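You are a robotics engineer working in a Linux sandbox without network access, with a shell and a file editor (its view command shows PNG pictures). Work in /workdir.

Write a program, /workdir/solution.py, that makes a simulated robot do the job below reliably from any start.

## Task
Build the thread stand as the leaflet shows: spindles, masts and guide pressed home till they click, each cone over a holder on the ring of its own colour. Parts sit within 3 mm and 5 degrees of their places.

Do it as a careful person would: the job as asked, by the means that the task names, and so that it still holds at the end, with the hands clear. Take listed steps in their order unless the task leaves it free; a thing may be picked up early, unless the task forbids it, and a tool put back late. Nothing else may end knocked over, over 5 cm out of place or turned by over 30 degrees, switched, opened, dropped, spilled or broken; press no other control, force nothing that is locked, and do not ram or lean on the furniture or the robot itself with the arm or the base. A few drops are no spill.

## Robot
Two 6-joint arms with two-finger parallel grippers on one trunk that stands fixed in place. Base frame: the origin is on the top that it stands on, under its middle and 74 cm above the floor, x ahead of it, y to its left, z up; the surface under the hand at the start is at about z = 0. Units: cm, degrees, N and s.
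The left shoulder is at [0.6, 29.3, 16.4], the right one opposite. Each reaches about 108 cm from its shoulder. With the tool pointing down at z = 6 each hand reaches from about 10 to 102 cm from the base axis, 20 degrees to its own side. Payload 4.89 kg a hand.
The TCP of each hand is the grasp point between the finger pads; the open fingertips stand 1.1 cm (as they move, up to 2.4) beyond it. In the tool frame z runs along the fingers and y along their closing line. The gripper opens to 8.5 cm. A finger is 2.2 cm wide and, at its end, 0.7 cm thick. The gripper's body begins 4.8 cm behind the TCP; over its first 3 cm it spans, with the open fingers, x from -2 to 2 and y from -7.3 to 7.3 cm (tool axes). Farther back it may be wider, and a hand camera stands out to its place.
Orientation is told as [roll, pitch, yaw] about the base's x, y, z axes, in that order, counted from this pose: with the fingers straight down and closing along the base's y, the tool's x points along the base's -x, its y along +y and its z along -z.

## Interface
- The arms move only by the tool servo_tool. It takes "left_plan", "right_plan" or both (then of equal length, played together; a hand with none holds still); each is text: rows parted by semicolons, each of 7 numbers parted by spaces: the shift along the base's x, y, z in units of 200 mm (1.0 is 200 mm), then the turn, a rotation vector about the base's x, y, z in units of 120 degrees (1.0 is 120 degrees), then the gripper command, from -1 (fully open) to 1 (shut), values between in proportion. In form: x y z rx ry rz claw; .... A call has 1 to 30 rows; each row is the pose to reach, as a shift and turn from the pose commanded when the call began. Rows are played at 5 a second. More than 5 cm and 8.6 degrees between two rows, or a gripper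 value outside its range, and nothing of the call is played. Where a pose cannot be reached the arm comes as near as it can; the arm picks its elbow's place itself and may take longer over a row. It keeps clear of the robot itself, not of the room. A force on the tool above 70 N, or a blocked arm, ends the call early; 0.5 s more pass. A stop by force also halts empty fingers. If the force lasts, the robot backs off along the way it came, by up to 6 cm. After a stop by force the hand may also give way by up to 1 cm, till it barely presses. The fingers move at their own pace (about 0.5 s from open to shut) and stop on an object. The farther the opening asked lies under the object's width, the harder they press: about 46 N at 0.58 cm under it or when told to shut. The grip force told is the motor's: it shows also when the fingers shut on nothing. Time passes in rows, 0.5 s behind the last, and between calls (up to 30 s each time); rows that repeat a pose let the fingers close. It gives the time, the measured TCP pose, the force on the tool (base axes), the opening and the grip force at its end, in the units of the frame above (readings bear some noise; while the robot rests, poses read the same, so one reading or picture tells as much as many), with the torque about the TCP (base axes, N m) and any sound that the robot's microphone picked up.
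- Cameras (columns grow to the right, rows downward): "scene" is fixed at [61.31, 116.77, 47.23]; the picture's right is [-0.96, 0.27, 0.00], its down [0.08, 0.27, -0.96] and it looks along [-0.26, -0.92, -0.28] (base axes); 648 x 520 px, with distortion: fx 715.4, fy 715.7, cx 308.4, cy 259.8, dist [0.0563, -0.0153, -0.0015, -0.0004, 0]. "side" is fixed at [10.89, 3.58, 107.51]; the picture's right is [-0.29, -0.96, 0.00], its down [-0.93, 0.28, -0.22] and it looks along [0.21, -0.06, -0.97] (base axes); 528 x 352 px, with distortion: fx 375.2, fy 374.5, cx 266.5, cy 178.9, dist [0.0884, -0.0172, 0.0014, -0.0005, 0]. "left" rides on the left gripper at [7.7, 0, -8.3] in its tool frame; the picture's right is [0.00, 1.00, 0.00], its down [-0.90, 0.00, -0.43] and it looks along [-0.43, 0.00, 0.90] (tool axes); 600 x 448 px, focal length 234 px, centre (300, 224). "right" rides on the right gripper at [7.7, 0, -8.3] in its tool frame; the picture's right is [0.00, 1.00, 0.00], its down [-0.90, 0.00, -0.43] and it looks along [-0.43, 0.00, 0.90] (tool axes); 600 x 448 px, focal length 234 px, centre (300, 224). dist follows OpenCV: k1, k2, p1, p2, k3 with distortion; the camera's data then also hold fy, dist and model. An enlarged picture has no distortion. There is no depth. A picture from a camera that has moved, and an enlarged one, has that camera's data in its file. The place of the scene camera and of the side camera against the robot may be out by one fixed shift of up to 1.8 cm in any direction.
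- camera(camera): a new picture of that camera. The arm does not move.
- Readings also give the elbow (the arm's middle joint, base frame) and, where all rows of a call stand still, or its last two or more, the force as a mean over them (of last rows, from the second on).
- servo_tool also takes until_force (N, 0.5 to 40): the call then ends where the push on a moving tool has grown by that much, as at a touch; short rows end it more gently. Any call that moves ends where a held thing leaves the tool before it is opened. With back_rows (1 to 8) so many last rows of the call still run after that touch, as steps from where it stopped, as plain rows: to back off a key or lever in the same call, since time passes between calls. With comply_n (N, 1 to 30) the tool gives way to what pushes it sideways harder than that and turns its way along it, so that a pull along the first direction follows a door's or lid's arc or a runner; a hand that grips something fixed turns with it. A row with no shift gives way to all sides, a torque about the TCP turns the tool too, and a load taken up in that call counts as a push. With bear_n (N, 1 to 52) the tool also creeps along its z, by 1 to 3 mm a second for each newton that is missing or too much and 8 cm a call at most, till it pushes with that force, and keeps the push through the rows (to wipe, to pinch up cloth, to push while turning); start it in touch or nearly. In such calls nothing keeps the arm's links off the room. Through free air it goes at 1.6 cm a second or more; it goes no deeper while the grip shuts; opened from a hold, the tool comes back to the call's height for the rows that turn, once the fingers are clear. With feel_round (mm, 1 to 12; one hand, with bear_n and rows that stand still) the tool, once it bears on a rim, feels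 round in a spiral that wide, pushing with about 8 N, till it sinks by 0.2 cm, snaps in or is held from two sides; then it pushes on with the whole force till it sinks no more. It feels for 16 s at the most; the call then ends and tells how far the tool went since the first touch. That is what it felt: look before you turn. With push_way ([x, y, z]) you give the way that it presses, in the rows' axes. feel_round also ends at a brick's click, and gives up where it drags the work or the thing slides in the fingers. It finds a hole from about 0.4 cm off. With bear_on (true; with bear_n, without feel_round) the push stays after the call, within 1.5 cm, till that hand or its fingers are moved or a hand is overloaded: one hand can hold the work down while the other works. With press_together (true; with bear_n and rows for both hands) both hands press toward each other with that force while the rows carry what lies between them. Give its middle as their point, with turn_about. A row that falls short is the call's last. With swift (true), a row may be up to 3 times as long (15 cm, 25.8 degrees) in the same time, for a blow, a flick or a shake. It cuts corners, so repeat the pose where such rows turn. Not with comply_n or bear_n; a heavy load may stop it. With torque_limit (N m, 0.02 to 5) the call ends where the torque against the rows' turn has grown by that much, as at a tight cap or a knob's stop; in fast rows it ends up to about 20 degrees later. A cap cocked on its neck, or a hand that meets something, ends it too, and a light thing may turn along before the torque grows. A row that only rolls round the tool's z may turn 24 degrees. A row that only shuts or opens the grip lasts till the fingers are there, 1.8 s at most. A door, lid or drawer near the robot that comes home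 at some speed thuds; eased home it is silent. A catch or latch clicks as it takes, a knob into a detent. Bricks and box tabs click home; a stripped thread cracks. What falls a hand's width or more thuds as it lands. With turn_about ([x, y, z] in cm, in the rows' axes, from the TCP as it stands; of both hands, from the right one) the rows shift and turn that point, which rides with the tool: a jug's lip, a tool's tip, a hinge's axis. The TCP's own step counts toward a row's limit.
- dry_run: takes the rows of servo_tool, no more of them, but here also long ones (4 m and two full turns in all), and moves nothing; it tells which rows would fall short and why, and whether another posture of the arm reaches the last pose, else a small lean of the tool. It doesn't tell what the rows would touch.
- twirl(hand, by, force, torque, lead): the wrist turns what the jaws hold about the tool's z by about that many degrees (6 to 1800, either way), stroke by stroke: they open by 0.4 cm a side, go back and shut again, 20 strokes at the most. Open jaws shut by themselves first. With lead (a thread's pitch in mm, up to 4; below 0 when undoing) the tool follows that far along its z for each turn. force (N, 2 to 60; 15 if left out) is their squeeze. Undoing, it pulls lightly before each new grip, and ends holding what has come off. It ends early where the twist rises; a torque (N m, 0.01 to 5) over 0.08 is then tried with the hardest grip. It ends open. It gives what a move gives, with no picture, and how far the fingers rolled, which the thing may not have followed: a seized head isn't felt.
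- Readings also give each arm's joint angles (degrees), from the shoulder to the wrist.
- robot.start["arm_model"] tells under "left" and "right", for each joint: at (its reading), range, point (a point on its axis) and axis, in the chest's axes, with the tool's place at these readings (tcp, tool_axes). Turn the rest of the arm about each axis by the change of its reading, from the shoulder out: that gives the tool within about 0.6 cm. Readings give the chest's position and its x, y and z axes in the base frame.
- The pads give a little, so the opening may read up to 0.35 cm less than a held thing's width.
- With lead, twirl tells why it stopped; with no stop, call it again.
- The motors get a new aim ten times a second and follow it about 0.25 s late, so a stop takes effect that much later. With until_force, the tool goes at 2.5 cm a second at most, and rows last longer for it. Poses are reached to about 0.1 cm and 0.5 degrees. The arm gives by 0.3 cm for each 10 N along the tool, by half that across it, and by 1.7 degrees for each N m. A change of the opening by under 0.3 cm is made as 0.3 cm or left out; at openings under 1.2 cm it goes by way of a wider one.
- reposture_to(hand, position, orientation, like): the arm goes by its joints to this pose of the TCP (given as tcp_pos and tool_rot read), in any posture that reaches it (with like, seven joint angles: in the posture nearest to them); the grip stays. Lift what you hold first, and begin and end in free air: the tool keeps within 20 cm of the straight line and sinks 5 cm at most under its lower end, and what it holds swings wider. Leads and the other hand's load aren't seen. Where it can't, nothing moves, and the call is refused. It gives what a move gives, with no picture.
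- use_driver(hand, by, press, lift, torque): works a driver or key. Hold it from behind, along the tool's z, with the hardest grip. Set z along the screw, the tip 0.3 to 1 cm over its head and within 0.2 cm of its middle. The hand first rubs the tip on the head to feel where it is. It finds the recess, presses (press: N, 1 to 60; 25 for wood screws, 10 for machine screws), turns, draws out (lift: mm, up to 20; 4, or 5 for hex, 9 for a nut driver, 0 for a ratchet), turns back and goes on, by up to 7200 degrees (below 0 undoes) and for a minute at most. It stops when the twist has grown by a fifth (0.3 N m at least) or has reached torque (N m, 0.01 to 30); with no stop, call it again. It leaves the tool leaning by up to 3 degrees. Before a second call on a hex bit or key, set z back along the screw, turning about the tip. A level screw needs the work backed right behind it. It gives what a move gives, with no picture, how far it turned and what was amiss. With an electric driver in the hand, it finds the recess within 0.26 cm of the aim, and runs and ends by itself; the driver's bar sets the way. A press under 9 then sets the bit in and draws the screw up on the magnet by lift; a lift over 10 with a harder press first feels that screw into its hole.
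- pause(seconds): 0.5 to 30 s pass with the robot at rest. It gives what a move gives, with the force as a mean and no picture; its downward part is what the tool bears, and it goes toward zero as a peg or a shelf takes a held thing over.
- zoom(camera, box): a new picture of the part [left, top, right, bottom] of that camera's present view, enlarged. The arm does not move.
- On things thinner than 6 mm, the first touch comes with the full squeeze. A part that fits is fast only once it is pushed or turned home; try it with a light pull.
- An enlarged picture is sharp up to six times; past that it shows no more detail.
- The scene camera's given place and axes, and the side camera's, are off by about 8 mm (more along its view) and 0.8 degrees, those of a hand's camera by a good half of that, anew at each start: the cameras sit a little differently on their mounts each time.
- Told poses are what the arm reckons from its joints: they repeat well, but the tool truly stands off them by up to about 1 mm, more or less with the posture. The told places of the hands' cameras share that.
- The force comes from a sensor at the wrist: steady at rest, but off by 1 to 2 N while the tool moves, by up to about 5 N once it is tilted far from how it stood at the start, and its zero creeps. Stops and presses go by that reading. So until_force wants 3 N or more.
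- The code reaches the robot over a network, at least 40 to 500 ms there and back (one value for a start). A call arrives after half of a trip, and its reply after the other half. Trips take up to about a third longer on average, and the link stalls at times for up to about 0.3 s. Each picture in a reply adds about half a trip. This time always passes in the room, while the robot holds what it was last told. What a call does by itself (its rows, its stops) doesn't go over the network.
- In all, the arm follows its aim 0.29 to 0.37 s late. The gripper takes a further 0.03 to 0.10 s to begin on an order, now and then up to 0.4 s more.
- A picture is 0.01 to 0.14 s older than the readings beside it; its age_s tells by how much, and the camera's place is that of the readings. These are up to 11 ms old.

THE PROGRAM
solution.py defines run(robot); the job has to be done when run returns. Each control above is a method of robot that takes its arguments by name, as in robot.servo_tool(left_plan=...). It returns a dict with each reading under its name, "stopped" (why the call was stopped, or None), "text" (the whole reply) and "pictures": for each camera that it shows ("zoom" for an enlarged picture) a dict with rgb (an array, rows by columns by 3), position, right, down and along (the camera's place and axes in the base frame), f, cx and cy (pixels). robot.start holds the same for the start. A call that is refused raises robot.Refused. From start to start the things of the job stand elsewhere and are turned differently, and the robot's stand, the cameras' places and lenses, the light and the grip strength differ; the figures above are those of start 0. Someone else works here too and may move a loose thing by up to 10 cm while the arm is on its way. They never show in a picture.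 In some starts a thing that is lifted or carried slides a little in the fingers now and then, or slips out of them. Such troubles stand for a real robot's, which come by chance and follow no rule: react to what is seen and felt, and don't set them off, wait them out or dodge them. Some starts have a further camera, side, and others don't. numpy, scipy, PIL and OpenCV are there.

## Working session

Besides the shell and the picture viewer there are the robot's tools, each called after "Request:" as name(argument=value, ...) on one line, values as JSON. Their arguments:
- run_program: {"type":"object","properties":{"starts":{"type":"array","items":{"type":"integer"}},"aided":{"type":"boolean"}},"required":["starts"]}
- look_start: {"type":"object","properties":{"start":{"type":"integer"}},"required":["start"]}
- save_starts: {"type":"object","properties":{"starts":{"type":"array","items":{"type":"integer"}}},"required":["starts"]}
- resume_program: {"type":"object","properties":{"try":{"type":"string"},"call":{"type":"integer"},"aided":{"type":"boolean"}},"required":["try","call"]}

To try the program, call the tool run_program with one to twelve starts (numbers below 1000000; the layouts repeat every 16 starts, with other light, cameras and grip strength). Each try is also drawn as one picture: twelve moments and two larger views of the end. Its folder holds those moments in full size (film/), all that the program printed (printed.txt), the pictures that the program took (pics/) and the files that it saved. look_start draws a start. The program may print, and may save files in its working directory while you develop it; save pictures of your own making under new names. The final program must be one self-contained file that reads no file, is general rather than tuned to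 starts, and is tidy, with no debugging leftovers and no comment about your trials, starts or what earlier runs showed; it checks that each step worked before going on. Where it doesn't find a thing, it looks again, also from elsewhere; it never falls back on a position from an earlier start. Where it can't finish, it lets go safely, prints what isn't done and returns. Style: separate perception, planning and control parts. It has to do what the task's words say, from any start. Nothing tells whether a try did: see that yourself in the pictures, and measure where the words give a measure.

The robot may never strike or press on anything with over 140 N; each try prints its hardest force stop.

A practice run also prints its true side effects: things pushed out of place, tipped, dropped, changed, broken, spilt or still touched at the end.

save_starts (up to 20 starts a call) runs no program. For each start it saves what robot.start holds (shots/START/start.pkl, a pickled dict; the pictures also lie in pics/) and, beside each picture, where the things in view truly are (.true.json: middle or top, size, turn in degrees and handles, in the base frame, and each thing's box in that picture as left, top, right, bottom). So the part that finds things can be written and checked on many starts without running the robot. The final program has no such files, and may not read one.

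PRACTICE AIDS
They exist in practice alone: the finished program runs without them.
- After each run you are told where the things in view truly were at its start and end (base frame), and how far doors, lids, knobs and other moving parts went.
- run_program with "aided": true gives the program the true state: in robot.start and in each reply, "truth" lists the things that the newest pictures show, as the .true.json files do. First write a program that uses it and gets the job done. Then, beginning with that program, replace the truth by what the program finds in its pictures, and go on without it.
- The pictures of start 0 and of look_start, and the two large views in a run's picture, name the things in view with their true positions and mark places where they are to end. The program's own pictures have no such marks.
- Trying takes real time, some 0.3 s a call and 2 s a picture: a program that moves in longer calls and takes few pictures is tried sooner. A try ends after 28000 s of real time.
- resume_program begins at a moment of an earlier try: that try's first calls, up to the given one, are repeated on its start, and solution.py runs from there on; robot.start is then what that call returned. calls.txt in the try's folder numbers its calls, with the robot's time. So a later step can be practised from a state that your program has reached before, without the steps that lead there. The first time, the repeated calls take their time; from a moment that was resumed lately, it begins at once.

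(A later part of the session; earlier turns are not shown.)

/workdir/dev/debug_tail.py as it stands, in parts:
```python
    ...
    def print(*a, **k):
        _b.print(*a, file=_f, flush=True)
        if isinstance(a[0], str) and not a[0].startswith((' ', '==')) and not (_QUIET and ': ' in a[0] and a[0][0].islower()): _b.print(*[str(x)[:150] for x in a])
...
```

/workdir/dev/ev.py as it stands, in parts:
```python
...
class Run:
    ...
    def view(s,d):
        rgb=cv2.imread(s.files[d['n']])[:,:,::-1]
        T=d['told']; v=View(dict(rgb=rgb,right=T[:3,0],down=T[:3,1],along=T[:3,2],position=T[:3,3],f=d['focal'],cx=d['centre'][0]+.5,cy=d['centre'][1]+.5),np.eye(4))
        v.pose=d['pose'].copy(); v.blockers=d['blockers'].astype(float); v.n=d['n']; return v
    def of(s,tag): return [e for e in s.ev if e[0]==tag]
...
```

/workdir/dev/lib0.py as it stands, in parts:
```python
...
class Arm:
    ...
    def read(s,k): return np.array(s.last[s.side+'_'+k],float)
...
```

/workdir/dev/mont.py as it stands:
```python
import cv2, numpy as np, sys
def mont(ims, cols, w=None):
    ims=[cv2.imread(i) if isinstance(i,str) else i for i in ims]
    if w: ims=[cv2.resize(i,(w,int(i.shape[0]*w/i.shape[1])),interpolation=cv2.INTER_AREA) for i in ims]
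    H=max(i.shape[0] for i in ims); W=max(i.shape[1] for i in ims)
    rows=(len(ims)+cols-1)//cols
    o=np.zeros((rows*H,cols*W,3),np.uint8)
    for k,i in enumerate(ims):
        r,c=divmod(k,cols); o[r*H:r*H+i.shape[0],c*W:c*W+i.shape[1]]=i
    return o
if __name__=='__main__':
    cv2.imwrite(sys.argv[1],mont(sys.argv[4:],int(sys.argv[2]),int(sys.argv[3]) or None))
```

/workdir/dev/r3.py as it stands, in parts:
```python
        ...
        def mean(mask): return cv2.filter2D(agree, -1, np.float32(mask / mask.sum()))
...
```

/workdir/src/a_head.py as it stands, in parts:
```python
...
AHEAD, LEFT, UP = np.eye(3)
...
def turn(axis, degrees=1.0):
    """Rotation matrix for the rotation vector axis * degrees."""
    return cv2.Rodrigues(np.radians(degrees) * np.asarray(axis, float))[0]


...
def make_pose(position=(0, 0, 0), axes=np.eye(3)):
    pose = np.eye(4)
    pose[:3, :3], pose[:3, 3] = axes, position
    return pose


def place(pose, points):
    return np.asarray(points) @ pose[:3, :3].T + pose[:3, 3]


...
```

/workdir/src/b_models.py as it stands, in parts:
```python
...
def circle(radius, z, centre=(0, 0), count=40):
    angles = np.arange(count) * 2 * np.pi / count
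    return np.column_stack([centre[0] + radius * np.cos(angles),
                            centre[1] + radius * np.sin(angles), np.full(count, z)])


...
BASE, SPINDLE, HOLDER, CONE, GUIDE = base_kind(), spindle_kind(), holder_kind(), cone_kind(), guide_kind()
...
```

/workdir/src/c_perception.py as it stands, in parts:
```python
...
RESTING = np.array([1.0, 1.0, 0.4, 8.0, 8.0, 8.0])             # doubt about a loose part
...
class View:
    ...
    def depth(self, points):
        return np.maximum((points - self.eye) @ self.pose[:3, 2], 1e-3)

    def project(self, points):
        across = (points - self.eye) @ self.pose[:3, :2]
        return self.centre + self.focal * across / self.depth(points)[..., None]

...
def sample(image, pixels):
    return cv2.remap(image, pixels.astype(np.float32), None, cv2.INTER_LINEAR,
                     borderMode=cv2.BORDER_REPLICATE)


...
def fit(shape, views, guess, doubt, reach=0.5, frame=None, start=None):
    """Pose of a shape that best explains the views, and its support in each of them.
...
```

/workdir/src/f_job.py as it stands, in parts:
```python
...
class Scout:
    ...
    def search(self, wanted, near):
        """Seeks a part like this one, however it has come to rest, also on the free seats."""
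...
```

View /tmp/v1.png

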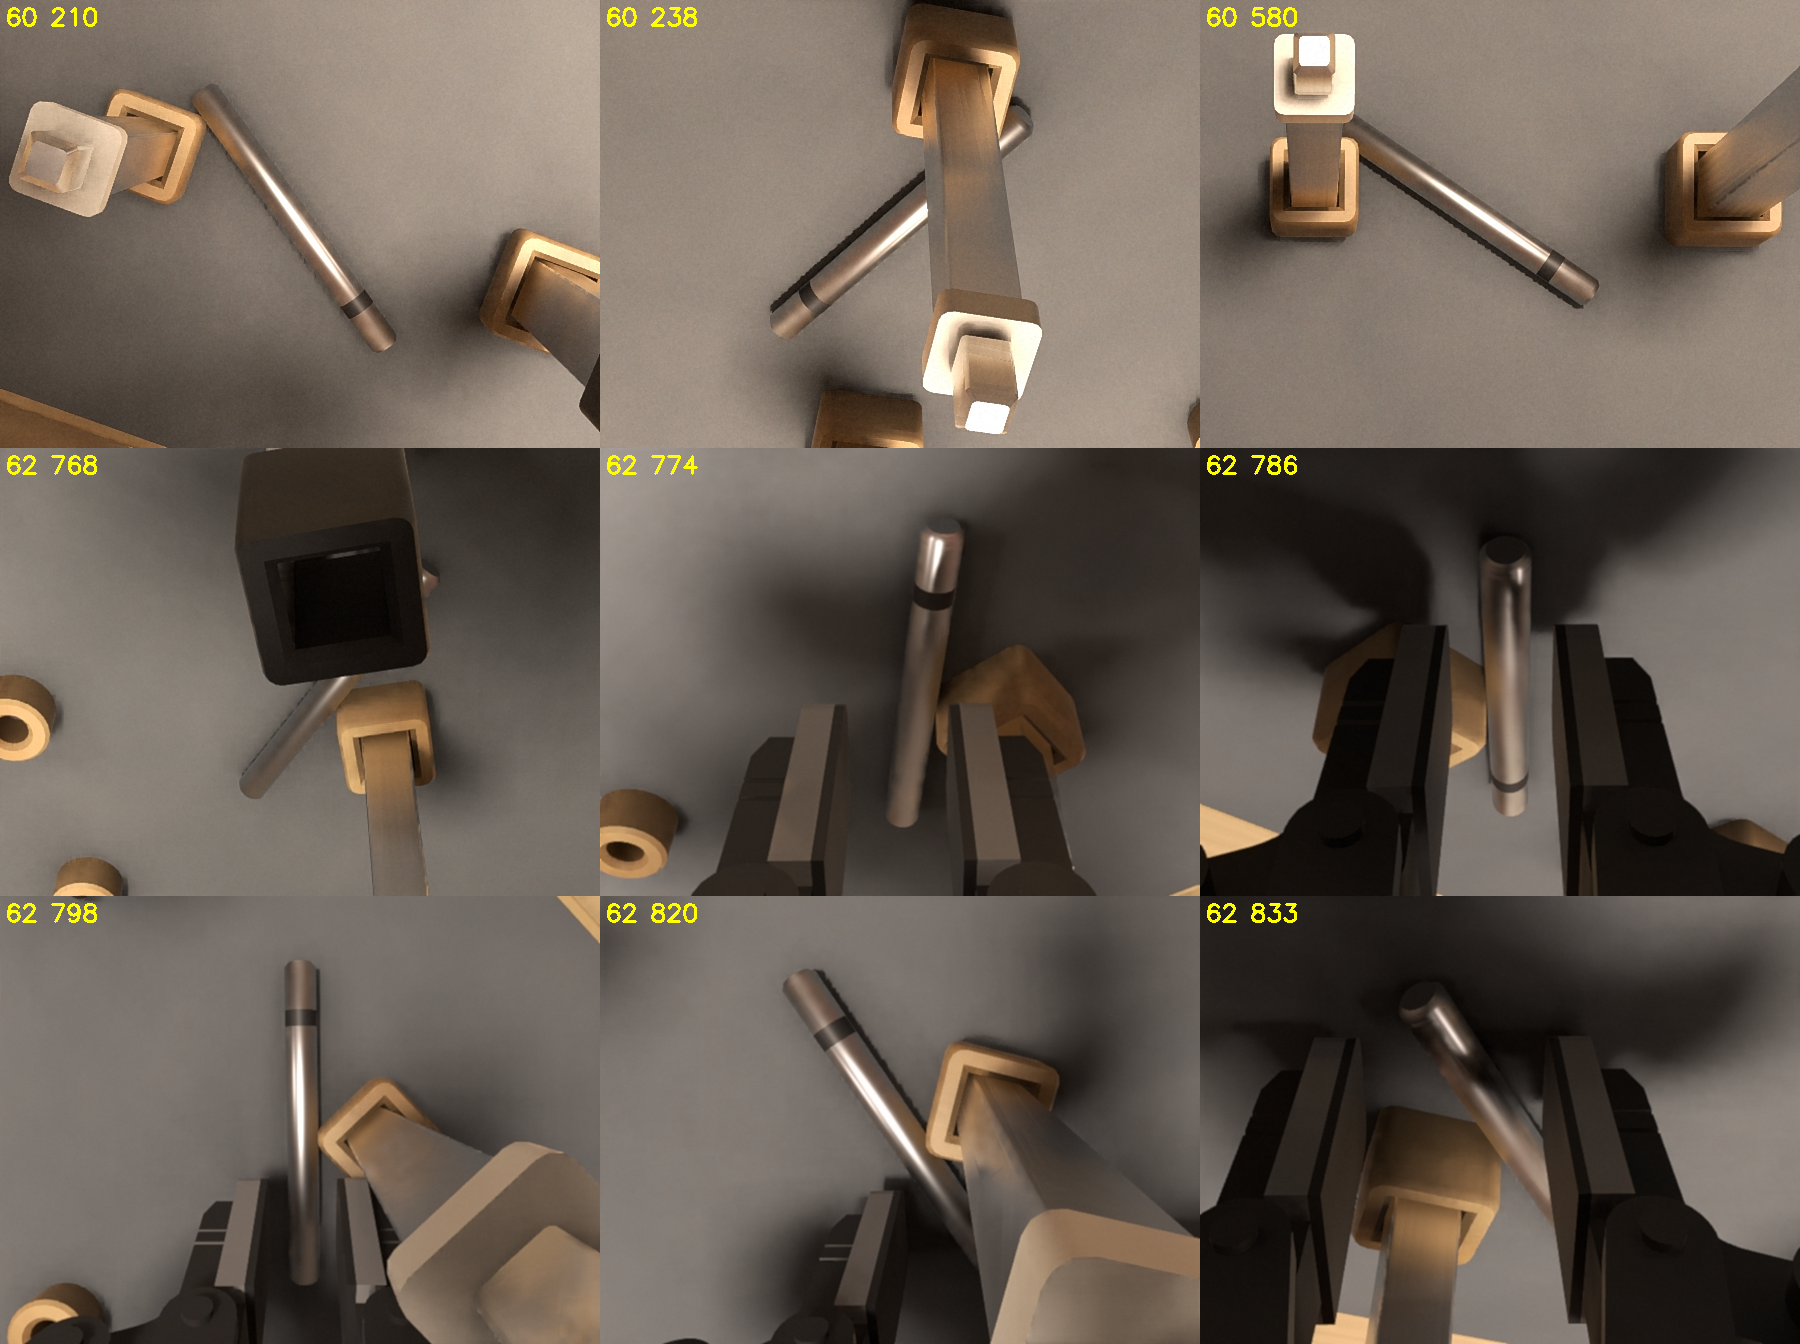

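```bash
cd /workdir; grep -H "DROP cone from\|== cone on" runs/016_start{56,57,58,59,60,61,62,63}/log.txt | grep -B1 DROP | grep -v "^--" | cut -c9-200; f() { sed -n $2,$3p runs/016_start$1/log.txt | grep -v "locate_stand\|sup 0.[0-3]" | cut -c1-220; }; echo 63; f 63 423 521
```

```text
_start56/log.txt:== cone on the green ring  (#830 t=1100 real=1759)
_start56/log.txt:  #848 DROP cone from [34.52  4.79 20.16] base [30.49 -0.65] -> [('thread cone', [34.3, 4.8, 6.5], 0)]
_start56/log.txt:== cone on the red ring  (#884 t=1184 real=1858)
_start56/log.txt:  #903 DROP cone from [24.91  3.52 25.78] base [30.33 -0.56] -> [('thread cone', [19.8, 12.6, 2.3], 96)]
_start56/log.txt:== cone on the yellow ring  (#943 t=1279 real=1969)
_start56/log.txt:  #958 DROP cone from [28.31 -2.95 25.75] base [30.46 -0.59] -> [('thread cone', [28.1, 2.6, 12.0], 81)]
_start57/log.txt:== cone on the red ring  (#685 t=924 real=1490)
_start57/log.txt:  #703 DROP cone from [35.31  9.24 21.81] base [25.83 -0.99] -> [('thread cone', [44.5, 5.0, 2.3], 96)]
_start57/log.txt:== cone on the blue ring  (#768 t=1053 real=1679)
_start57/log.txt:  #782 DROP cone from [39.73 26.18 25.75] base [25.77 -0.89] -> [('thread cone', [39.7, 28.2, 5.9], 0)]
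_start58/log.txt:== cone on the blue ring  (#456 t=719 real=1014)
_start58/log.txt:  #479 DROP cone from [32.03  5.33 20.2 ] base [27.09  0.51] -> [('thread cone', [32.1, 5.3, 6.5], 0)]
_start58/log.txt:== cone on the green ring  (#517 t=822 real=1151)
_start58/log.txt:  #534 DROP cone from [22.36  5.45 21.7 ] base [27.07  0.52] -> [('thread cone', [19.8, 11.4, 2.3], 96)]
_start58/log.txt:== cone on the red ring  (#583 t=932 real=1310)
_start58/log.txt:  #600 DROP cone from [24.92 -1.71 25.74] base [27.07  0.44] -> [('thread cone', [34.8, 16.2, 3.1], 96)]
_start59/log.txt:== cone on the blue ring  (#451 t=642 real=980)
_start59/log.txt:  #472 DROP cone from [27.97 -3.97 20.11] base [ 27.13 -10.67] -> [('thread cone', [28.0, -4.0, 6.5], 0)]
_start59/log.txt:== cone on the green ring  (#479 t=684 real=1029)
_start59/log.txt:  #496 DROP cone from [28.9  -2.25 25.79] base [ 27.13 -10.67] -> [('thread cone', [42.8, 0.9, 2.8], 90)]
_start59/log.txt:== cone on the yellow ring  (#600 t=895 real=1323)
_start59/log.txt:  #618 DROP cone from [36.99 -0.95 21.77] base [ 27.23 -10.69] -> [('thread cone', [38.5, 13.9, 3.1], 96)]
_start60/log.txt:== cone on the blue ring  (#814 t=996 real=1775)
_start60/log.txt:  #833 DROP cone from [43.39  6.69 20.16] base [38.76  1.74] -> [('thread cone', [43.6, 6.6, 6.5], 0)]
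_start60/log.txt:== cone on the green ring  (#839 t=1033 real=1816)
_start60/log.txt:  #856 DROP cone from [33.71  6.39 20.25] base [38.76  1.74] -> [('thread cone', [33.8, 6.5, 6.5], 0)]
_start60/log.txt:== cone on the red ring  (#862 t=1067 real=1856)
_start60/log.txt:  #877 DROP cone from [34.01 -3.11 25.78] base [38.76  1.74] -> [('thread cone', [16.9, -11.5, 2.3], 96)]
_start62/log.txt:== cone on the blue ring  (#1028 t=1170 real=2145)
_start62/log.txt:  #1046 DROP cone from [41.76 10.46 25.66] base [35.48 -2.3 ] -> [('thread cone', [44.4, 19.0, 5.9], 0)]
_start62/log.txt:== cone on the green ring  (#1080 t=1251 real=2239)
_start62/log.txt:  #1096 DROP cone from [29.69  1.35 20.15] base [35.45 -2.26] -> [('thread cone', [29.6, 1.4, 6.5], 0)]
_start62/log.txt:== cone on the red ring  (#1104 t=1286 real=2277)
_start62/log.txt:  #1121 DROP cone from [37.89  3.89 25.71] base [35.45 -2.26] -> [('thread cone', [35.9, 12.4, 2.9], 89)]
_start63/log.txt:== cone on the red ring  (#967 t=1178 real=1952)
_start63/log.txt:  #984 DROP cone from [40.05 -9.43 20.21] base [ 35.33 -14.28] -> [('thread cone', [40.2, -9.4, 6.5], 0)]
_start63/log.txt:== cone on the green ring  (#1046 t=1291 real=2098)
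_start63/log.txt:  #1059 DROP cone from [40.53 11.71 25.8 ] base [ 35.42 -14.2 ] -> [('thread cone', [43.6, 10.4, 5.9], 0)]
63
  #738 DROP thick mast from [ 39.51 -20.39  24.35] base [ 35.37 -14.27] -> [('thick mast', [47.2, -27.5, 1.8], 88)]
thick mast: it has slipped from the fingers
  #745 recognise thick mast/1 at [ 46.46 -27.61   1.06] sup 0.72 [ 47.41 -27.91   0.74] tilt 82.2 ERR [ 0.21 -0.41 -1.06] true tilt 88 dyaw -28.6
  #755 recognise thick mast/2 at [ 47.32 -26.44  12.15] sup 0.40 [ 44.95 -26.25   6.16] tilt 28.3 ERR [-2.25  1.25  4.36] true tilt 88 dyaw 0.0
  #778 triangulate thick mast sup [0.49 0.03] [ 44.87 -26.19   6.37] tilt 27.6 ERR [-2.33  1.31  4.57] true tilt 88 dyaw 0.4
  #817 recognise thick mast/1 at [ 48.09 -28.15   1.06] sup 0.81 [ 47.21 -27.78   1.48] tilt 87.2 ERR [ 0.01 -0.28 -0.32] true tilt 88 dyaw 3.8
  #820 recognise thick mast/1 at [ 47.21 -27.78   1.48] sup 0.68 [ 47.13 -27.54   1.64] tilt 84.5 ERR [-0.07 -0.04 -0.16] true tilt 88 dyaw 18.4
  #820 triangulate thick mast sup [0.78 0.63] [ 47.14 -27.6    1.64] tilt 87.8 ERR [-0.06 -0.1  -0.16] true tilt 88 dyaw 27.3
  #824 confirm thick mast sup [0.8] moved [-0.06  0.09 -0.45 -2.3  -3.14 -0.25] [ 47.04 -27.53   1.59] tilt 84.1 ERR [-0.16 -0.03 -0.21] true tilt 88 dyaw -0.9 cpu 0.0
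    #826 right {'until_force': 6} stop [51.31, -28.94, 3.11] F [1.1, -0.3, 1.7] op 4.24 
  #828 confirm thick mast sup [0.82 0.48] moved [-0.01 -0.01 -0.03 -0.2  -0.15  0.01] [ 47.03 -27.53   1.58] tilt 83.9 ERR [-0.17 -0.03 -0.22] true tilt 88 dyaw -2.2 cpu 0.5
  #828 grip right (9.1, 2.0, '') posture [ -2.21  49.95   3.35  12.37   3.33 -15.71] in hand [ 1.25 -0.    1.79] [-0.95 -0.   -0.32]
    #830 right {'until_force': 25}  [51.3, -28.94, 5.86] F [0.9, 0.1, -0.2] op 2.2 
  #837 measure_held thick mast sup [0.58 0.75] moved [ 0.05 -0.01 -0.19  0.79 -0.44  1.31] [ 35.27 -14.31  12.65] tilt 0.8 ERR [-0.03  0.09 -0.35] true tilt 5 dyaw 1.4 cpu 0.5
    #840 right {'until_force': 5} stop [35.47, -15.48, 14.31] F [-0.2, -4.4, 5.0] op 2.2 
    #842 right {'until_force': 10} stop [35.48, -15.5, 14.31] F [-0.1, -4.0, 4.9] op 2.2 
    #844 right {'until_force': 10} stop [35.49, -15.5, 14.31] F [-0.4, -3.8, 4.6] op 2.2 
    #846 right {'until_force': 12} stop [35.47, -15.52, 14.31] F [-0.1, -4.1, 5.8] op 2.2 
thick mast: it does not go onto its seat
    #848 right {'until_force': 25}  [35.44, -15.54, 17.28] F [-0.6, -3.7, 3.3] op 2.2 
  #854 measure_held thick mast sup [0.67 0.54] moved [-0.01 -1.38 -0.21 -4.06 -0.01 -5.12] [ 35.31 -15.2   12.54] tilt 4.4 ERR [-0.09 -0.8  -0.66] true tilt 6 dyaw -4.0 cpu 0.4
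  #860 measure_held thick mast sup [0.73 0.47] moved [-0.12 -0.22 -0.02 -0.06  0.08  4.29] [ 35.28 -14.5   12.7 ] tilt 0.1 ERR [-0.12 -1.   -0.7 ] true tilt 2 dyaw 0.3 cpu 0.4
    #863 right {'until_force': 5} stop [35.47, -14.8, 14.26] F [0.0, -4.6, 5.6] op 2.2 
    #865 right {'until_force': 10} stop [35.5, -14.82, 14.26] F [-0.7, -4.5, 5.6] op 2.2 
    #867 right {'until_force': 10} stop [35.53, -14.8, 14.26] F [-1.0, -3.8, 5.8] op 2.2 
    #869 right {'until_force': 12} stop [35.57, -14.79, 14.26] F [-1.4, -4.7, 4.8] op 2.2 
thick mast: it does not go onto its seat
    #871 right {'until_force': 25}  [35.53, -14.75, 17.25] F [-1.3, -3.4, 4.2] op 2.2 
  #877 measure_held thick mast sup [0.68 0.45] moved [ 0.04 -0.07 -0.01  0.    0.24 -5.06] [ 35.44 -14.33  12.68] tilt 0.1 ERR [-0.06 -1.03 -0.72] true tilt 2 dyaw -4.1 cpu 0.4
    #880 right {'until_force': 5} stop [35.53, -14.69, 14.28] F [-0.4, -3.4, 5.9] op 2.2 
    #882 right {'until_force': 10} stop [35.54, -14.71, 14.28] F [-0.6, -3.9, 6.4] op 2.2 
    #884 right {'until_force': 10} stop [35.53, -14.73, 14.28] F [-0.4, -4.2, 5.2] op 2.2 
    #886 right {'until_force': 12} stop [35.56, -14.72, 14.28] F [-1.5, -3.0, 5.0] op 2.2 
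thick mast: it does not go onto its seat
    #888 right {'until_force': 25}  [35.49, -14.65, 17.26] F [-0.5, -3.8, 4.7] op 2.2 
```

```bash
cd /workdir; f() { sed -n $2,$3p runs/016_start$1/log.txt | grep -v "locate_stand\|sup 0.[0-3]" | cut -c1-220; }; echo 59; f 59 361 400; echo 60; f 60 660 705
```

```text
59
    #745 left {'until_force': 6}  [17.09, 21.64, 3.78] F [-0.1, 0.8, 1.2] op 4.44 
  #746 confirm guide sup [0.75 0.71] moved [ 0.01 -0.02  0.04 -0.12  0.14  0.05] [17.28 21.82  1.52] tilt 0.3 ERR [-0.12  0.02 -0.08] true tilt 0 dyaw -0.5 cpu 0.1
  #746 grip left (1.4, 2.0, '') posture [-61.13  26.98   3.78  10.81  33.28 108.76] in hand [ 1.17 -0.02  2.14] [-0.57  0.   -0.82]
    #748 left {'until_force': 25}  [17.13, 21.66, 6.3] F [0.2, 1.3, 0.3] op 2.4 
    #753 left {'until_force': 4} stop [37.22, 18.17, 5.48] F [2.4, 4.0, 3.1] op 2.4 
    #755 left {'until_force': 10}  [40.4, 13.66, 7.22] F [1.6, 3.8, 1.7] op 4.4 
    #756 left {'until_force': 10}  [42.62, 10.37, 8.55] F [1.6, 4.0, 1.5] op 4.4 
  FLIPPED [([37.9, 16.5, 2.4], 180)]
== guide  (#760 t=1155 real=1707)
  #764 recognise guide/1 at [37.35 16.68  2.55] sup 0.85 [37.89 16.48  2.42] tilt 179.2 ERR [-0.01 -0.02  0.02] true tilt 180 dyaw -0.2
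  #767 recognise guide/1 at [37.89 16.48  2.39] sup 0.68 [37.92 16.41  2.31] tilt 179.5 ERR [ 0.02 -0.09 -0.09] true tilt 180 dyaw -0.2
  #767 triangulate guide sup [0.83 0.68] [37.91 16.47  2.39] tilt 179.6 ERR [ 0.01 -0.03 -0.01] true tilt 180 dyaw -0.1
  #772 confirm guide sup [0.63] moved [-0.03  0.04  0.    0.45  0.17 -0.05] [37.88 16.52  2.39] tilt 179.8 ERR [-0.02  0.02 -0.01] true tilt 180 dyaw -0.2 cpu 0.5
    #774 left {'until_force': 6}  [37.63, 16.38, 5.0] F [-0.9, 0.7, 0.3] op 4.48 
  #775 confirm guide sup [0.6  0.57] moved [ 0.    0.   -0.04 -0.02  0.29  0.03] [37.88 16.52  2.35] tilt 179.6 ERR [-0.02  0.02 -0.05] true tilt 180 dyaw -0.1 cpu 0.8
  #775 grip left (1.4, 2.0, '') posture [-36.97  33.83   5.   -18.99  29.6   54.71] in hand [1.17 0.02 2.2 ] [ 0.58 -0.    0.82]
    #777 left {'until_force': 25}  [37.62, 16.4, 7.49] F [-0.8, 0.9, -0.7] op 2.4 
    #782 left {'until_force': 4} stop [37.54, 17.79, 5.8] F [2.0, 3.5, 2.3] op 2.4 
    #784 left {'until_force': 10}  [40.63, 13.35, 7.77] F [1.6, 3.8, 1.5] op 4.48 
    #785 left {'until_force': 10}  [42.92, 10.15, 9.25] F [1.8, 4.0, 1.0] op 4.48 
guide: it had to be put down for another grasp
  #793 recognise guide/1 at [32.65 13.15  2.55] sup 0.76 [32.43 12.93  2.4 ] tilt 179.0 ERR [-0.07  0.03 -0.  ] true tilt 180 dyaw -0.8
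  #796 recognise guide/1 at [32.43 12.93  2.37] sup 0.69 [32.5  12.93  3.2 ] tilt 0.2 ERR [0.   0.03 0.8 ] true tilt 180 dyaw -0.6
  #796 triangulate guide sup [0.67 0.62] [32.46 12.92  3.22] tilt 0.6 ERR [-0.04  0.02  0.82] true tilt 180 dyaw -0.6
  #800 confirm guide sup [0.52] moved [ 0.01  0.02  0.09  0.47 -1.18 -0.07] [32.44 12.93  3.31] tilt 0.9 ERR [-0.06  0.03  0.91] true tilt 180 dyaw -0.7 cpu 0.3
    #802 left {'until_force': 6}  [32.47, 12.92, 5.47] F [-0.1, 0.7, 0.1] op 4.4 
  #803 confirm guide sup [0.51 0.48] moved [ 0.01  0.   -0.02  0.02  0.36 -0.01] [32.46 12.93  3.29] tilt 0.5 ERR [-0.04  0.03  0.89] true tilt 180 dyaw -0.7 cpu 0.8
  #803 grip left (1.4, 2.0, '') posture [-27.62  36.84   5.47  -0.23  -0.22  27.92] in hand [0.01 0.03 2.35] [ 0.01 -0.   -1.  ]
    #805 left {'until_force': 25}  [32.44, 12.92, 7.97] F [-0.5, 0.9, -1.5] op 2.4 
  #811 measure_held guide sup [0.65 0.57] moved [-0.02  0.06 -0.01  0.13 -0.16 -0.08] [ 27.16 -10.7   27.78] tilt 0.3 ERR [-0.04  0.    0.88] true tilt 180 dyaw -0.6 cpu 0.6
    #815 left {'until_force': 5} stop [27.16, -10.71, 27.87] F [0.3, 1.3, 0.6] op 2.4 
guide: it does not go onto its seat
    #816 left {'until_force': 25}  [27.1, -10.7, 30.86] F [0.3, 1.0, -1.7] op 2.4 
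  #821 measure_held guide sup [0.66 0.57] moved [-0.01  0.    0.01  0.62  0.15 -0.14] [ 27.17 -10.68  27.73] tilt 0.7 ERR [-0.03  0.02  0.93] true tilt 179 dyaw -0.2 cpu 0.6
    #825 left {'until_force': 5} stop [27.2, -10.67, 27.85] F [-0.9, 1.6, -0.4] op 2.4 
    #826 left {'bear_n': 10, 'feel_round': 5, 'push_way': [0, 0, -1]}  [27.42, -10.17, 27.85] F [-5.0, 1.3, 8.9] op 2.4 {'the left tool went since the first touch': '[0.22, 0.53, 0.0]'}
    #827 left {'until_force': 10} stop [27.46, -10.18, 27.85] F [-0.9, 1.5, 0.1] op 2.4 
    #828 left {'bear_n': 10, 'feel_round': 5, 'push_way': [0, 0, -1]}  [27.75, -9.7, 27.82] F [-4.3, 1.9, 6.5] op 2.4 {'the left tool went since the first touch': '[0.27, 0.48, -0.01]'}
60
  #1024 confirm guide sup [0.82] moved [ 0.03  0.06  0.03 -0.17  0.24  0.04] [20.01 31.51  2.36] tilt 0.4 ERR [-0.09  0.01 -0.04] true tilt 0 dyaw -0.5 cpu 0.1
    #1026 left {'until_force': 6}  [20.21, 31.39, 4.52] F [-1.2, 0.8, -0.5] op 4.48 
  #1027 confirm guide sup [0.81 0.81] moved [ 0.01 -0.    0.01 -0.05 -0.05  0.01] [20.02 31.51  2.37] tilt 0.3 ERR [-0.08  0.01 -0.03] true tilt 0 dyaw -0.5 cpu 0.1
  #1027 grip left (1.4, 2.0, '') posture [-15.46  28.45   4.52  30.98  16.72 154.83] in hand [1.15 0.07 2.03] [-0.57 -0.01 -0.82]
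    #1029 left {'until_force': 25}  [20.19, 31.36, 7.07] F [-1.4, 1.2, -1.4] op 2.4 
    #1034 left {'until_force': 4} stop [36.99, 21.87, 5.49] F [-1.4, -2.2, 2.0] op 2.4 
    #1036 left {'until_force': 10}  [39.31, 26.85, 7.23] F [-1.5, -2.2, 0.5] op 4.42 
    #1037 left {'until_force': 10}  [41.04, 30.5, 8.6] F [-1.5, -2.9, 0.4] op 4.42 
  FLIPPED [([38.3, 25.7, 2.4], 180)]
== guide  (#1043 t=1380 real=2246)
  #1047 recognise guide/1 at [37.56 25.69  2.55] sup 0.79 [38.19 25.68  2.34] tilt 179.8 ERR [-0.11 -0.02 -0.06] true tilt 180 dyaw 0.3
  #1050 recognise guide/1 at [38.19 25.68  2.31] sup 0.72 [38.21 25.64  2.34] tilt 179.2 ERR [-0.09 -0.06 -0.06] true tilt 180 dyaw 0.3
  #1050 triangulate guide sup [0.74 0.71] [38.2  25.67  2.37] tilt 179.5 ERR [-0.1  -0.03 -0.03] true tilt 180 dyaw 0.3
  #1055 confirm guide sup [0.62] moved [ 0.04  0.03 -0.08  0.22  0.26 -0.01] [38.23 25.7   2.3 ] tilt 179.5 ERR [-0.07  0.   -0.1 ] true tilt 180 dyaw 0.3 cpu 0.3
    #1057 left {'until_force': 6}  [38.18, 25.49, 4.93] F [-0.9, 0.5, 0.2] op 4.48 
  #1058 confirm guide sup [0.62 0.64] moved [ 0.01  0.   -0.02 -0.14  0.08 -0.01] [38.23 25.7   2.28] tilt 179.4 ERR [-0.07  0.   -0.12] true tilt 180 dyaw 0.3 cpu 0.9
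  #1058 grip left (1.4, 2.0, '') posture [-27.58  35.72   4.93  -1.28  34.38  87.45] in hand [1.23 0.05 2.17] [0.57 0.   0.82]
    #1060 left {'until_force': 25}  [38.18, 25.47, 7.4] F [-0.1, 0.6, -0.3] op 2.4 
    #1065 left {'until_force': 4} stop [37.16, 22.39, 5.76] F [-1.3, -2.5, 1.8] op 2.4 
    #1067 left {'until_force': 10}  [39.41, 27.31, 7.78] F [-1.9, -2.7, 0.6] op 4.45 
    #1068 left {'until_force': 10}  [41.14, 30.9, 9.16] F [-1.6, -2.0, -0.4] op 4.45 
guide: it had to be put down for another grasp
  #1075 recognise guide/1 at [36.77 17.07  2.55] sup 0.82 [36.38 16.76  2.44] tilt 179.3 ERR [-0.12 -0.04  0.04] true tilt 180 dyaw 0.0
  #1078 recognise guide/1 at [36.38 16.76  2.41] sup 0.74 [36.38 16.72  2.34] tilt 179.2 ERR [-0.12 -0.08 -0.06] true tilt 180 dyaw -0.1
  #1078 triangulate guide sup [0.81 0.75] [36.38 16.76  2.4 ] tilt 179.3 ERR [-0.12 -0.04 -0.  ] true tilt 180 dyaw -0.0
  #1083 confirm guide sup [0.74] moved [ 0.01  0.03 -0.1   0.64  0.08 -0.15] [36.39 16.8   2.29] tilt 179.7 ERR [-0.11  0.   -0.11] true tilt 180 dyaw -0.2 cpu 0.1
    #1085 left {'until_force': 6}  [36.15, 16.79, 4.94] F [-0.2, 0.6, 0.2] op 4.48 
  #1086 confirm guide sup [0.71 0.67] moved [ 0.01 -0.   -0.01  0.04  0.12  0.01] [36.4  16.8   2.29] tilt 179.6 ERR [-0.1  -0.   -0.11] true tilt 180 dyaw -0.2 cpu 0.8
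  #1086 grip left (1.4, 2.0, '') posture [-32.82  28.24   4.94 -28.37  20.7   33.64] in hand [ 1.21 -0.01  2.18] [0.57 0.01 0.82]
    #1088 left {'until_force': 25}  [36.13, 16.83, 7.46] F [0.0, -0.6, 0.2] op 2.4 
    #1093 left {'until_force': 4} stop [37.12, 22.41, 5.82] F [-0.4, -2.8, 1.8] op 2.4 
    #1095 left {'until_force': 10}  [39.46, 27.33, 7.82] F [-0.9, -2.7, 0.1] op 4.42 
    #1096 left {'until_force': 10}  [41.07, 30.89, 9.18] F [-1.2, -2.4, 0.5] op 4.42 
guide: it had to be put down for another grasp
  #1105 recognise guide/1 at [43.64 25.3   2.55] sup 0.76 [43.14 24.31  2.33] tilt 179.8 ERR [-0.16 -0.09 -0.07] true tilt 180 dyaw 0.1
  #1108 recognise guide/1 at [43.14 24.31  2.3 ] sup 0.73 [43.15 24.27  2.31] tilt 179.2 ERR [-0.15 -0.13 -0.09] true tilt 180 dyaw 0.0
  #1108 triangulate guide sup [0.75 0.73] [43.15 24.3   2.36] tilt 179.6 ERR [-0.15 -0.1  -0.04] true tilt 180 dyaw 0.0
  #1113 confirm guide sup [0.63] moved [ 0.03  0.05 -0.07  0.37  0.24 -0.02] [43.16 24.36  2.29] tilt 179.7 ERR [-0.14 -0.04 -0.11] true tilt 180 dyaw 0.0 cpu 0.3
    #1115 left {'until_force': 6}  [42.98, 24.22, 4.93] F [0.1, 0.3, 0.7] op 4.48 
  #1116 confirm guide sup [0.59 0.59] moved [ 0.02 -0.   -0.01 -0.05  0.19  0.04] [43.18 24.36  2.28] tilt 179.5 ERR [-0.12 -0.04 -0.12] true tilt 180 dyaw 0.0 cpu 0.8
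  #1116 grip left (1.4, 2.0, '') posture [-22.24  32.64   4.93 -22.66  26.88  47.43] in hand [1.21 0.02 2.18] [0.58 0.   0.82]
    #1118 left {'until_force': 25}  [42.93, 24.24, 7.49] F [0.0, 0.4, 0.6] op 2.4 
    #1123 left {'until_force': 4} stop [37.17, 22.39, 5.81] F [-0.7, -2.1, 1.8] op 2.4 
    #1125 left {'until_force': 10}  [39.45, 27.22, 7.82] F [-1.5, -2.9, 0.3] op 4.42 
    #1126 left {'until_force': 10}  [41.14, 30.95, 9.21] F [-1.0, -2.9, 0.4] op 4.42 
guide: it had to be put down for another grasp
```

```bash
cd /workdir; python3 - <<'E'
import re,glob,numpy as np
T=[];F=[]
for f in glob.glob('runs/01[3-6]*/log.txt'):
    for l in open(f):
        m=re.search(r'#(\d+) triangulate (.*) sup \[(.*?)\].*ERR \[(.*?)\]',l)
        if m:
            s=np.array(m[3].split(),float); e=np.linalg.norm(np.array(m[4].split(),float))
            (T if e<.8 else F).append((round(s.min(),2),round(s.mean(),2),m[2],round(e,1),f[5:16],m[1]))
print(len(T),len(F))
print('false',*[x for x in sorted(F) if x[0]>.3],sep='\n')
print('true',*[x for x in sorted(T) if x[0]<=.4 or x[1]<=.5],sep='\n')
E
grep -h "slipped" runs/01[24]*/log.txt runs/00[7-9]*/log.txt runs/010*/log.txt | head -0; for r in 012 014; do grep -B3 "slipped" runs/$r*/log.txt | grep "heard\|slipped" | cut -c6-170; done | sed 's/np.float64//g'
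```

```text
259 87
false
(np.float64(0.31), np.float64(0.34), 'thick mast', np.float64(8.2), '016_start60', '780')
(np.float64(0.31), np.float64(0.4), 'spindle', np.float64(1.0), '015_start52', '980')
(np.float64(0.33), np.float64(0.36), 'cone', np.float64(22.3), '016_start56', '995')
(np.float64(0.33), np.float64(0.4), 'spindle', np.float64(0.9), '015_start52', '184')
(np.float64(0.37), np.float64(0.44), 'spindle', np.float64(1.0), '015_start52', '977')
(np.float64(0.38), np.float64(0.43), 'spindle', np.float64(1.0), '015_start52', '1290')
(np.float64(0.62), np.float64(0.64), 'guide', np.float64(0.8), '016_start59', '796')
(np.float64(0.71), np.float64(0.77), 'guide', np.float64(0.8), '015_start54', '1163')
true
(np.float64(0.0), np.float64(0.42), 'cone holder', np.float64(0.0), '016_start61', '443')
(np.float64(0.0), np.float64(0.48), 'cone holder', np.float64(0.1), '015_start55', '620')
(np.float64(0.09), np.float64(0.34), 'cone', np.float64(0.4), '016_start56', '1054')
(np.float64(0.1), np.float64(0.48), 'spindle', np.float64(0.1), '016_start59', '148')
(np.float64(0.12), np.float64(0.49), 'spindle', np.float64(0.6), '016_start56', '174')
(np.float64(0.14), np.float64(0.42), 'spindle', np.float64(0.4), '015_start48', '323')
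(np.float64(0.18), np.float64(0.48), 'spindle', np.float64(0.2), '015_start52', '535')
(np.float64(0.19), np.float64(0.46), 'thick mast', np.float64(0.3), '016_start62', '1003')
(np.float64(0.23), np.float64(0.56), 'spindle', np.float64(0.6), '016_start56', '96')
(np.float64(0.25), np.float64(0.38), 'spindle', np.float64(0.2), '015_start52', '607')
(np.float64(0.29), np.float64(0.34), 'cone holder', np.float64(0.5), '015_start53', '826')
(np.float64(0.3), np.float64(0.32), 'spindle', np.float64(0.2), '016_start63', '255')
(np.float64(0.3), np.float64(0.4), 'spindle', np.float64(0.2), '015_start52', '610')
(np.float64(0.3), np.float64(0.4), 'spindle', np.float64(0.2), '015_start52', '639')
(np.float64(0.3), np.float64(0.52), 'spindle', np.float64(0.4), '016_start58', '89')
(np.float64(0.36), np.float64(0.59), 'spindle', np.float64(0.1), '014_start46', '134')
(np.float64(0.37), np.float64(0.46), 'spindle', np.float64(0.3), '016_start57', '308')
(np.float64(0.37), np.float64(0.48), 'spindle', np.float64(0.2), '016_start60', '599')
(np.float64(0.38), np.float64(0.41), 'spindle', np.float64(0.2), '015_start52', '636')
(np.float64(0.38), np.float64(0.44), 'spindle', np.float64(0.2), '016_start57', '311')
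(np.float64(0.39), np.float64(0.43), 'spindle', np.float64(0.2), '016_start60', '241')
(np.float64(0.4), np.float64(0.42), 'spindle', np.float64(0.4), '015_start52', '319')
(np.float64(0.4), np.float64(0.46), 'spindle', np.float64(0.3), '016_start62', '241')
(np.float64(0.4), np.float64(0.63), 'spindle', np.float64(0.2), '015_start50', '197')
(np.float64(0.42), np.float64(0.43), 'spindle', np.float64(0.1), '016_start63', '258')
(np.float64(0.43), np.float64(0.44), 'spindle', np.float64(0.6), '016_start62', '239')
(np.float64(0.45), np.float64(0.46), 'spindle', np.float64(0.3), '015_start52', '316')
(np.float64(0.45), np.float64(0.5), 'spindle', np.float64(0.1), '015_start48', '271')
(np.float64(0.46), np.float64(0.48), 'spindle', np.float64(0.1), '016_start60', '238')
(np.float64(0.47), np.float64(0.48), 'spindle', np.float64(0.4), '015_start48', '106')
012_start16/log.txt-    #169 right {} stop [31.66, -20.54, 19.85] F [-0.3, -0.5, 0.4] op 0.0 {'heard': 'thud', 'stopped in row 4 (right hand)': 'the held thing left 
012_start16/log.txt:spindle on the red ring: it has slipped from the fingers
012_start17/log.txt:cone on the blue ring: it has slipped from the fingers
012_start19/log.txt-    #372 left {} stop [45.51, 24.85, 21.84] F [0.1, -0.3, -0.6] op 0.72 {'heard': 'thud', 'stopped in row 4 (left hand)': 'the held thing left th
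012_start19/log.txt:cone on the red ring: it has slipped from the fingers
014_start35/log.txt-    #107 right {} stop [28.33, -3.41, 19.85] F [-0.4, 0.8, 0.1] op 0.0 {'heard': 'thud', 'stopped in row 5 (right hand)': 'the held thing left th
014_start35/log.txt:spindle on the blue ring: it has slipped from the fingers
014_start36/log.txt-    #150 right {} stop [42.14, -30.96, 23.9] F [0.4, -0.6, -0.2] op 0.0 {'heard': 'thud', 'stopped in row 5 (right hand)': 'the held thing left t
014_start36/log.txt:spindle on the yellow ring: it has slipped from the fingers
014_start42/log.txt:spindle on the yellow ring: it has slipped from the fingers
014_start42/log.txt:guide: it has slipped from the fingers
014_start46/log.txt:spindle on the red ring: it has slipped from the fingers
```

```bash
cd /workdir/dev; cat t6.py; head -100 none.txt | cut -c1-120 | awk '{print $2,$3}' | sed 's/\[.*//' | sort | uniq -c; head -3 none.txt
```

```text
from t3 import *
TILT={SPINDLE:90,HOLDER:98,CONE:95,THICK_MAST:89,THIN_MAST:89}
def case(seed):
    rng=np.random.default_rng(seed)
    s=rng.integers(16); b=bench_of(s,rng); k=rng.integers(14)
    for p in b.loose: p.in_cup=p.kind.at_first.in_cup
    b.loose=[b.loose[i] for i in rng.permutation(len(b.loose))]
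    for seat in b.seats[:k+1]:
        part=next(p for p in b.loose if seat.takes(p)); b.take(part); seat.filled=True
    seat.filled=False; K=seat.kind; src=part.middle; dst=b.seated(seat).middle
    while 1:
        R=turn(UP,rng.uniform(0,360))@turn(LEFT,TILT[K]); p=(src+(dst-src)*np.clip(rng.uniform(-.5,1.3),0,1)+rng.normal(0,6,3))*(1,1,0)
        q=place(inv(b.rack),p); mat=(-15.5<q[0]<18.5 and (-17<q[1]<15 or 41<q[1]<75))
        z=-(K.shape.corners@R[2]).min()+max(1.4*(b.off_plate(p)<0),.8*mat)
        part=Part(K,make_pose((p-R@K.middle)*(1,1,0)+z*UP,R))
        if gap(part.balls,np.vstack([b.balls(),POST]))>-.3 and room_gaps(b.rack,part.balls).min()>0 and norm(abs(p[:2])-(6,42))>11: break
    b.loose.append(part); return s,b,part,seat
if __name__=='__main__':
    seeds=range(int(sys.argv[1]),int(sys.argv[2])) if len(sys.argv)>2 else [int(l.split()[0]) for l in open('none.txt') if l[0].isdigit()][int(sys.argv[1])::2]
    res=Counter()
    for seed in seeds:
        s,b,part,seat=case(seed); t0=time.time(); c,t,a,r,g=plan(b,part,seat)
        o='none' if t is None else 'direct' if r else 'nospot' if r is None else 'askew' if g.askew else 'regrasp'; res[part.kind.name,o]+=1
        if o in('none','nospot') or time.time()-t0>12: print(seed,o,s,part.kind.name,part.middle,part.pose[:3,2],'plate %.1f gap %.1f room %.1f col %.1f'%(b.off_plate(part.middle),gap(part.balls,b.balls(part)),room_gaps(b.rack,part.balls).min(),norm(abs(part.middle[:2])-(6,42))),'t %.1f'%(time.time()-t0),flush=True)
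    print(sorted(res.items()))
      1 'direct'), 110),
      1 'direct'), 74),
      4 0 cone
      3 1 cone
      6 10 cone
      8 11 cone
      1 11 spindle
      1 11 thick
      2 12 cone
      1 12 spindle
      4 13 cone
      6 14 cone
      1 14 spindle
      6 15 cone
      1 2 cone
      6 3 cone
      7 4 cone
      2 4 spindle
      1 5 cone
      1 5 spindle
      1 5 thick
      1 6 cone
      1 6 spindle
     10 7 cone
      1 7 spindle
      2 8 cone
      3 9 cone
      2 9 spindle
      1 9 thin
6 7 cone holder [ -6.8 -16.5   1.5] [-1.  -0.2 -0.1] plate 22.6 gap 22.5 room 38.2 col 25.5 t 0.4
33 14 cone holder [ 35.2 -10.3   2.9] [-0.3  0.9 -0.1] plate -0.9 gap 0.2 room 15.1 col 43.1 t 0.2
36 6 spindle [ 40.4 -31.6   1.2] [ 0.3 -1.   0. ] plate 19.0 gap 2.0 room 9.3 col 36.0 t 0.5
```

```bash
cd /workdir/dev; cat > v7.py <<'E'
from ev import *
def ratio(view,pose):
    pts=np.vstack([circle(r, GUIDE.length) for r in (.15,.3,.45,.6)])
    g=sample(view.rgb, view.project(place(pose, pts))[None]).mean(axis=2)
    lo,hi=np.percentile(g,(10,90)); return lo/hi
out=[]
for d in sorted(glob.glob('/workdir/runs/01[2-6]_start*')):
    n,st=d.split('/')[-1].split('_start')
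    try: r=Run(int(n),st)
    except Exception as e: continue
    for e in r.of('rec'):
        if e[1]=='guide' and e[5][1]>.47:
            t=[t for t in e[6] or [] if 'guide' in t['name']]; v=r.view(e[3]); p=e[5][0]; s=e[5][1]
            if p[2,2]<0: p,(s,)=fit(GUIDE.shape,[v],p@make_pose(2.26*UP,turn(LEFT,180)),RESTING,reach=.3)
            out.append((round(float(ratio(v,p)),2),n,st,e[3]['n'],round(float(s),2),t[0]['tilt'] if t else None))
out.sort(); print(len(out)); 
print([o for o in out if o[-1]==180][-8:]); print([o for o in out if o[-1]!=180][:8])
E
python3 v7.py
```

```text
124
[(0.58, '015', '53', 1384, 0.89, 180), (0.58, '015', '55', 1185, 0.7, 180), (0.64, '015', '55', 1156, 0.71, 180), (0.66, '016', '60', 1225, 0.74, 180), (0.68, '016', '60', 1078, 0.71, 180), (0.7, '016', '59', 767, 0.68, 180), (0.83, '013', '34', 614, 0.54, 180), (0.97, '013', '26', 739, 0.51, 180)]
[(0.55, '013', '32', 70, 0.54, 0), (0.57, '015', '48', 63, 0.56, 0), (0.61, '015', '50', 1025, 0.48, 0), (0.64, '013', '32', 865, 0.65, 0), (0.68, '013', '34', 64, 0.49, 0), (0.71, '012', '18', 68, 0.53, 0), (0.72, '012', '18', 117, 0.81, 0), (0.83, '012', '17', 59, 0.79, 0)]
```

```bash
cd /workdir/dev; cat > v8.py <<'E'
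from ev import *
ims=[]
for n,st,k in ((13,32,70),(15,48,63),(15,50,1025),(13,32,865),(12,18,117),(12,17,59),(16,59,767),(16,59,796),(16,60,1078),(16,60,1225),(15,55,1156),(15,53,1384)):
    r=Run(n,st); e=[e for e in r.of('rec') if e[3]['n']==k][0]; v=r.view(e[3]); P=place(e[5][0],GUIDE.middle)
    c=v.project(P).astype(int); s=int(3*v.focal/v.depth(P))
    im=cv2.copyMakeBorder(v.rgb[:,:,::-1],400,400,400,400,0)[c[1]+400-s:c[1]+400+s,c[0]+400-s:c[0]+400+s]
    im=cv2.resize(im,(250,250),interpolation=cv2.INTER_CUBIC); cv2.putText(im,'%d %d'%(st,k),(5,25),0,.8,(0,255,255),2); ims.append(im)
cv2.imwrite('/tmp/v1.png',mont(ims,6))
E
python3 v8.py
```

```text
(no output)
```

View /tmp/v1.png

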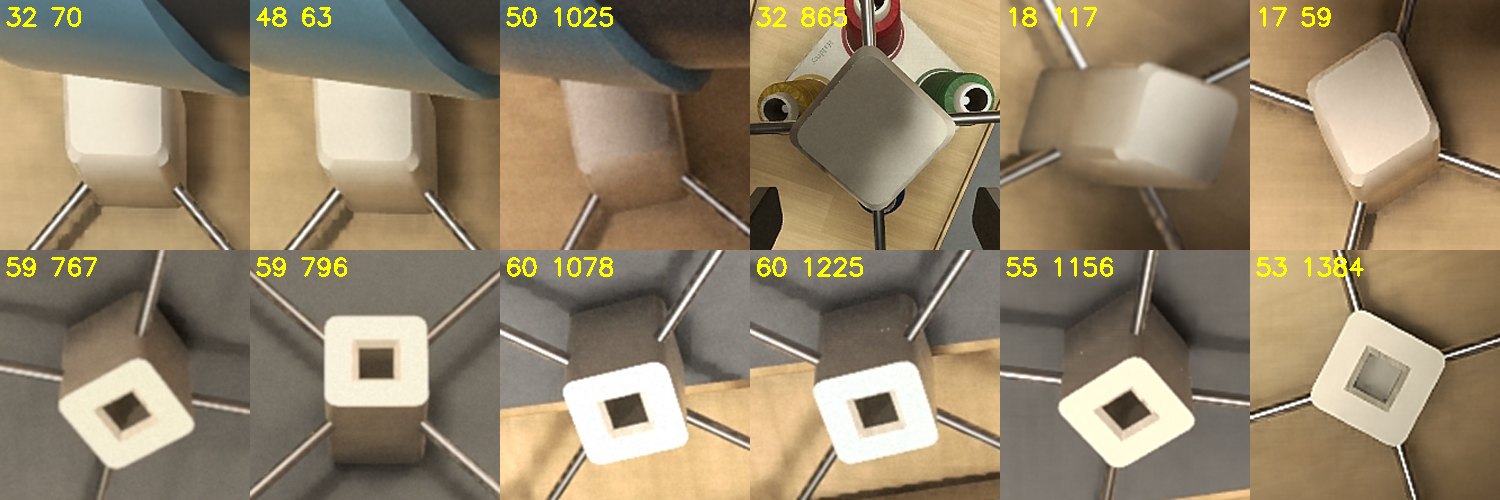

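```bash
cd /workdir/dev; python3 - <<'E'
s=open('v7.py').read()
a=s.index('def ratio'); b=s.index('out=[]')
s=s[:a]+'''def ratio(view,pose):
    middle, rim = (np.median(sample(view.rgb, view.project(place(pose, circle(radius, 2.26)))[None])) for radius in (0.25, 0.85))
    return middle/rim
'''+s[b:]
open('v7.py','w').write(s)
E
python3 v7.py
```

```text
124
[(0.58, '015', '55', 1153, 0.8, 180), (0.58, '015', '55', 1182, 0.72, 180), (0.66, '015', '53', 1348, 0.68, 180), (0.67, '015', '53', 1384, 0.89, 180), (0.69, '016', '60', 1164, 0.83, 180), (0.76, '016', '60', 1075, 0.79, 180), (0.79, '016', '60', 1222, 0.75, 180), (1.0, '013', '26', 739, 0.51, 180)]
[(0.93, '013', '32', 865, 0.65, 0), (0.98, '012', '16', 530, 0.78, 0), (0.98, '013', '29', 706, 0.79, None), (0.98, '015', '51', 65, 0.81, 0), (1.0, '012', '22', 66, 0.8, 14), (1.0, '012', '23', 68, 0.78, 0), (1.0, '012', '25', 59, 0.72, 0), (1.0, '013', '26', 68, 0.78, 16)]
```

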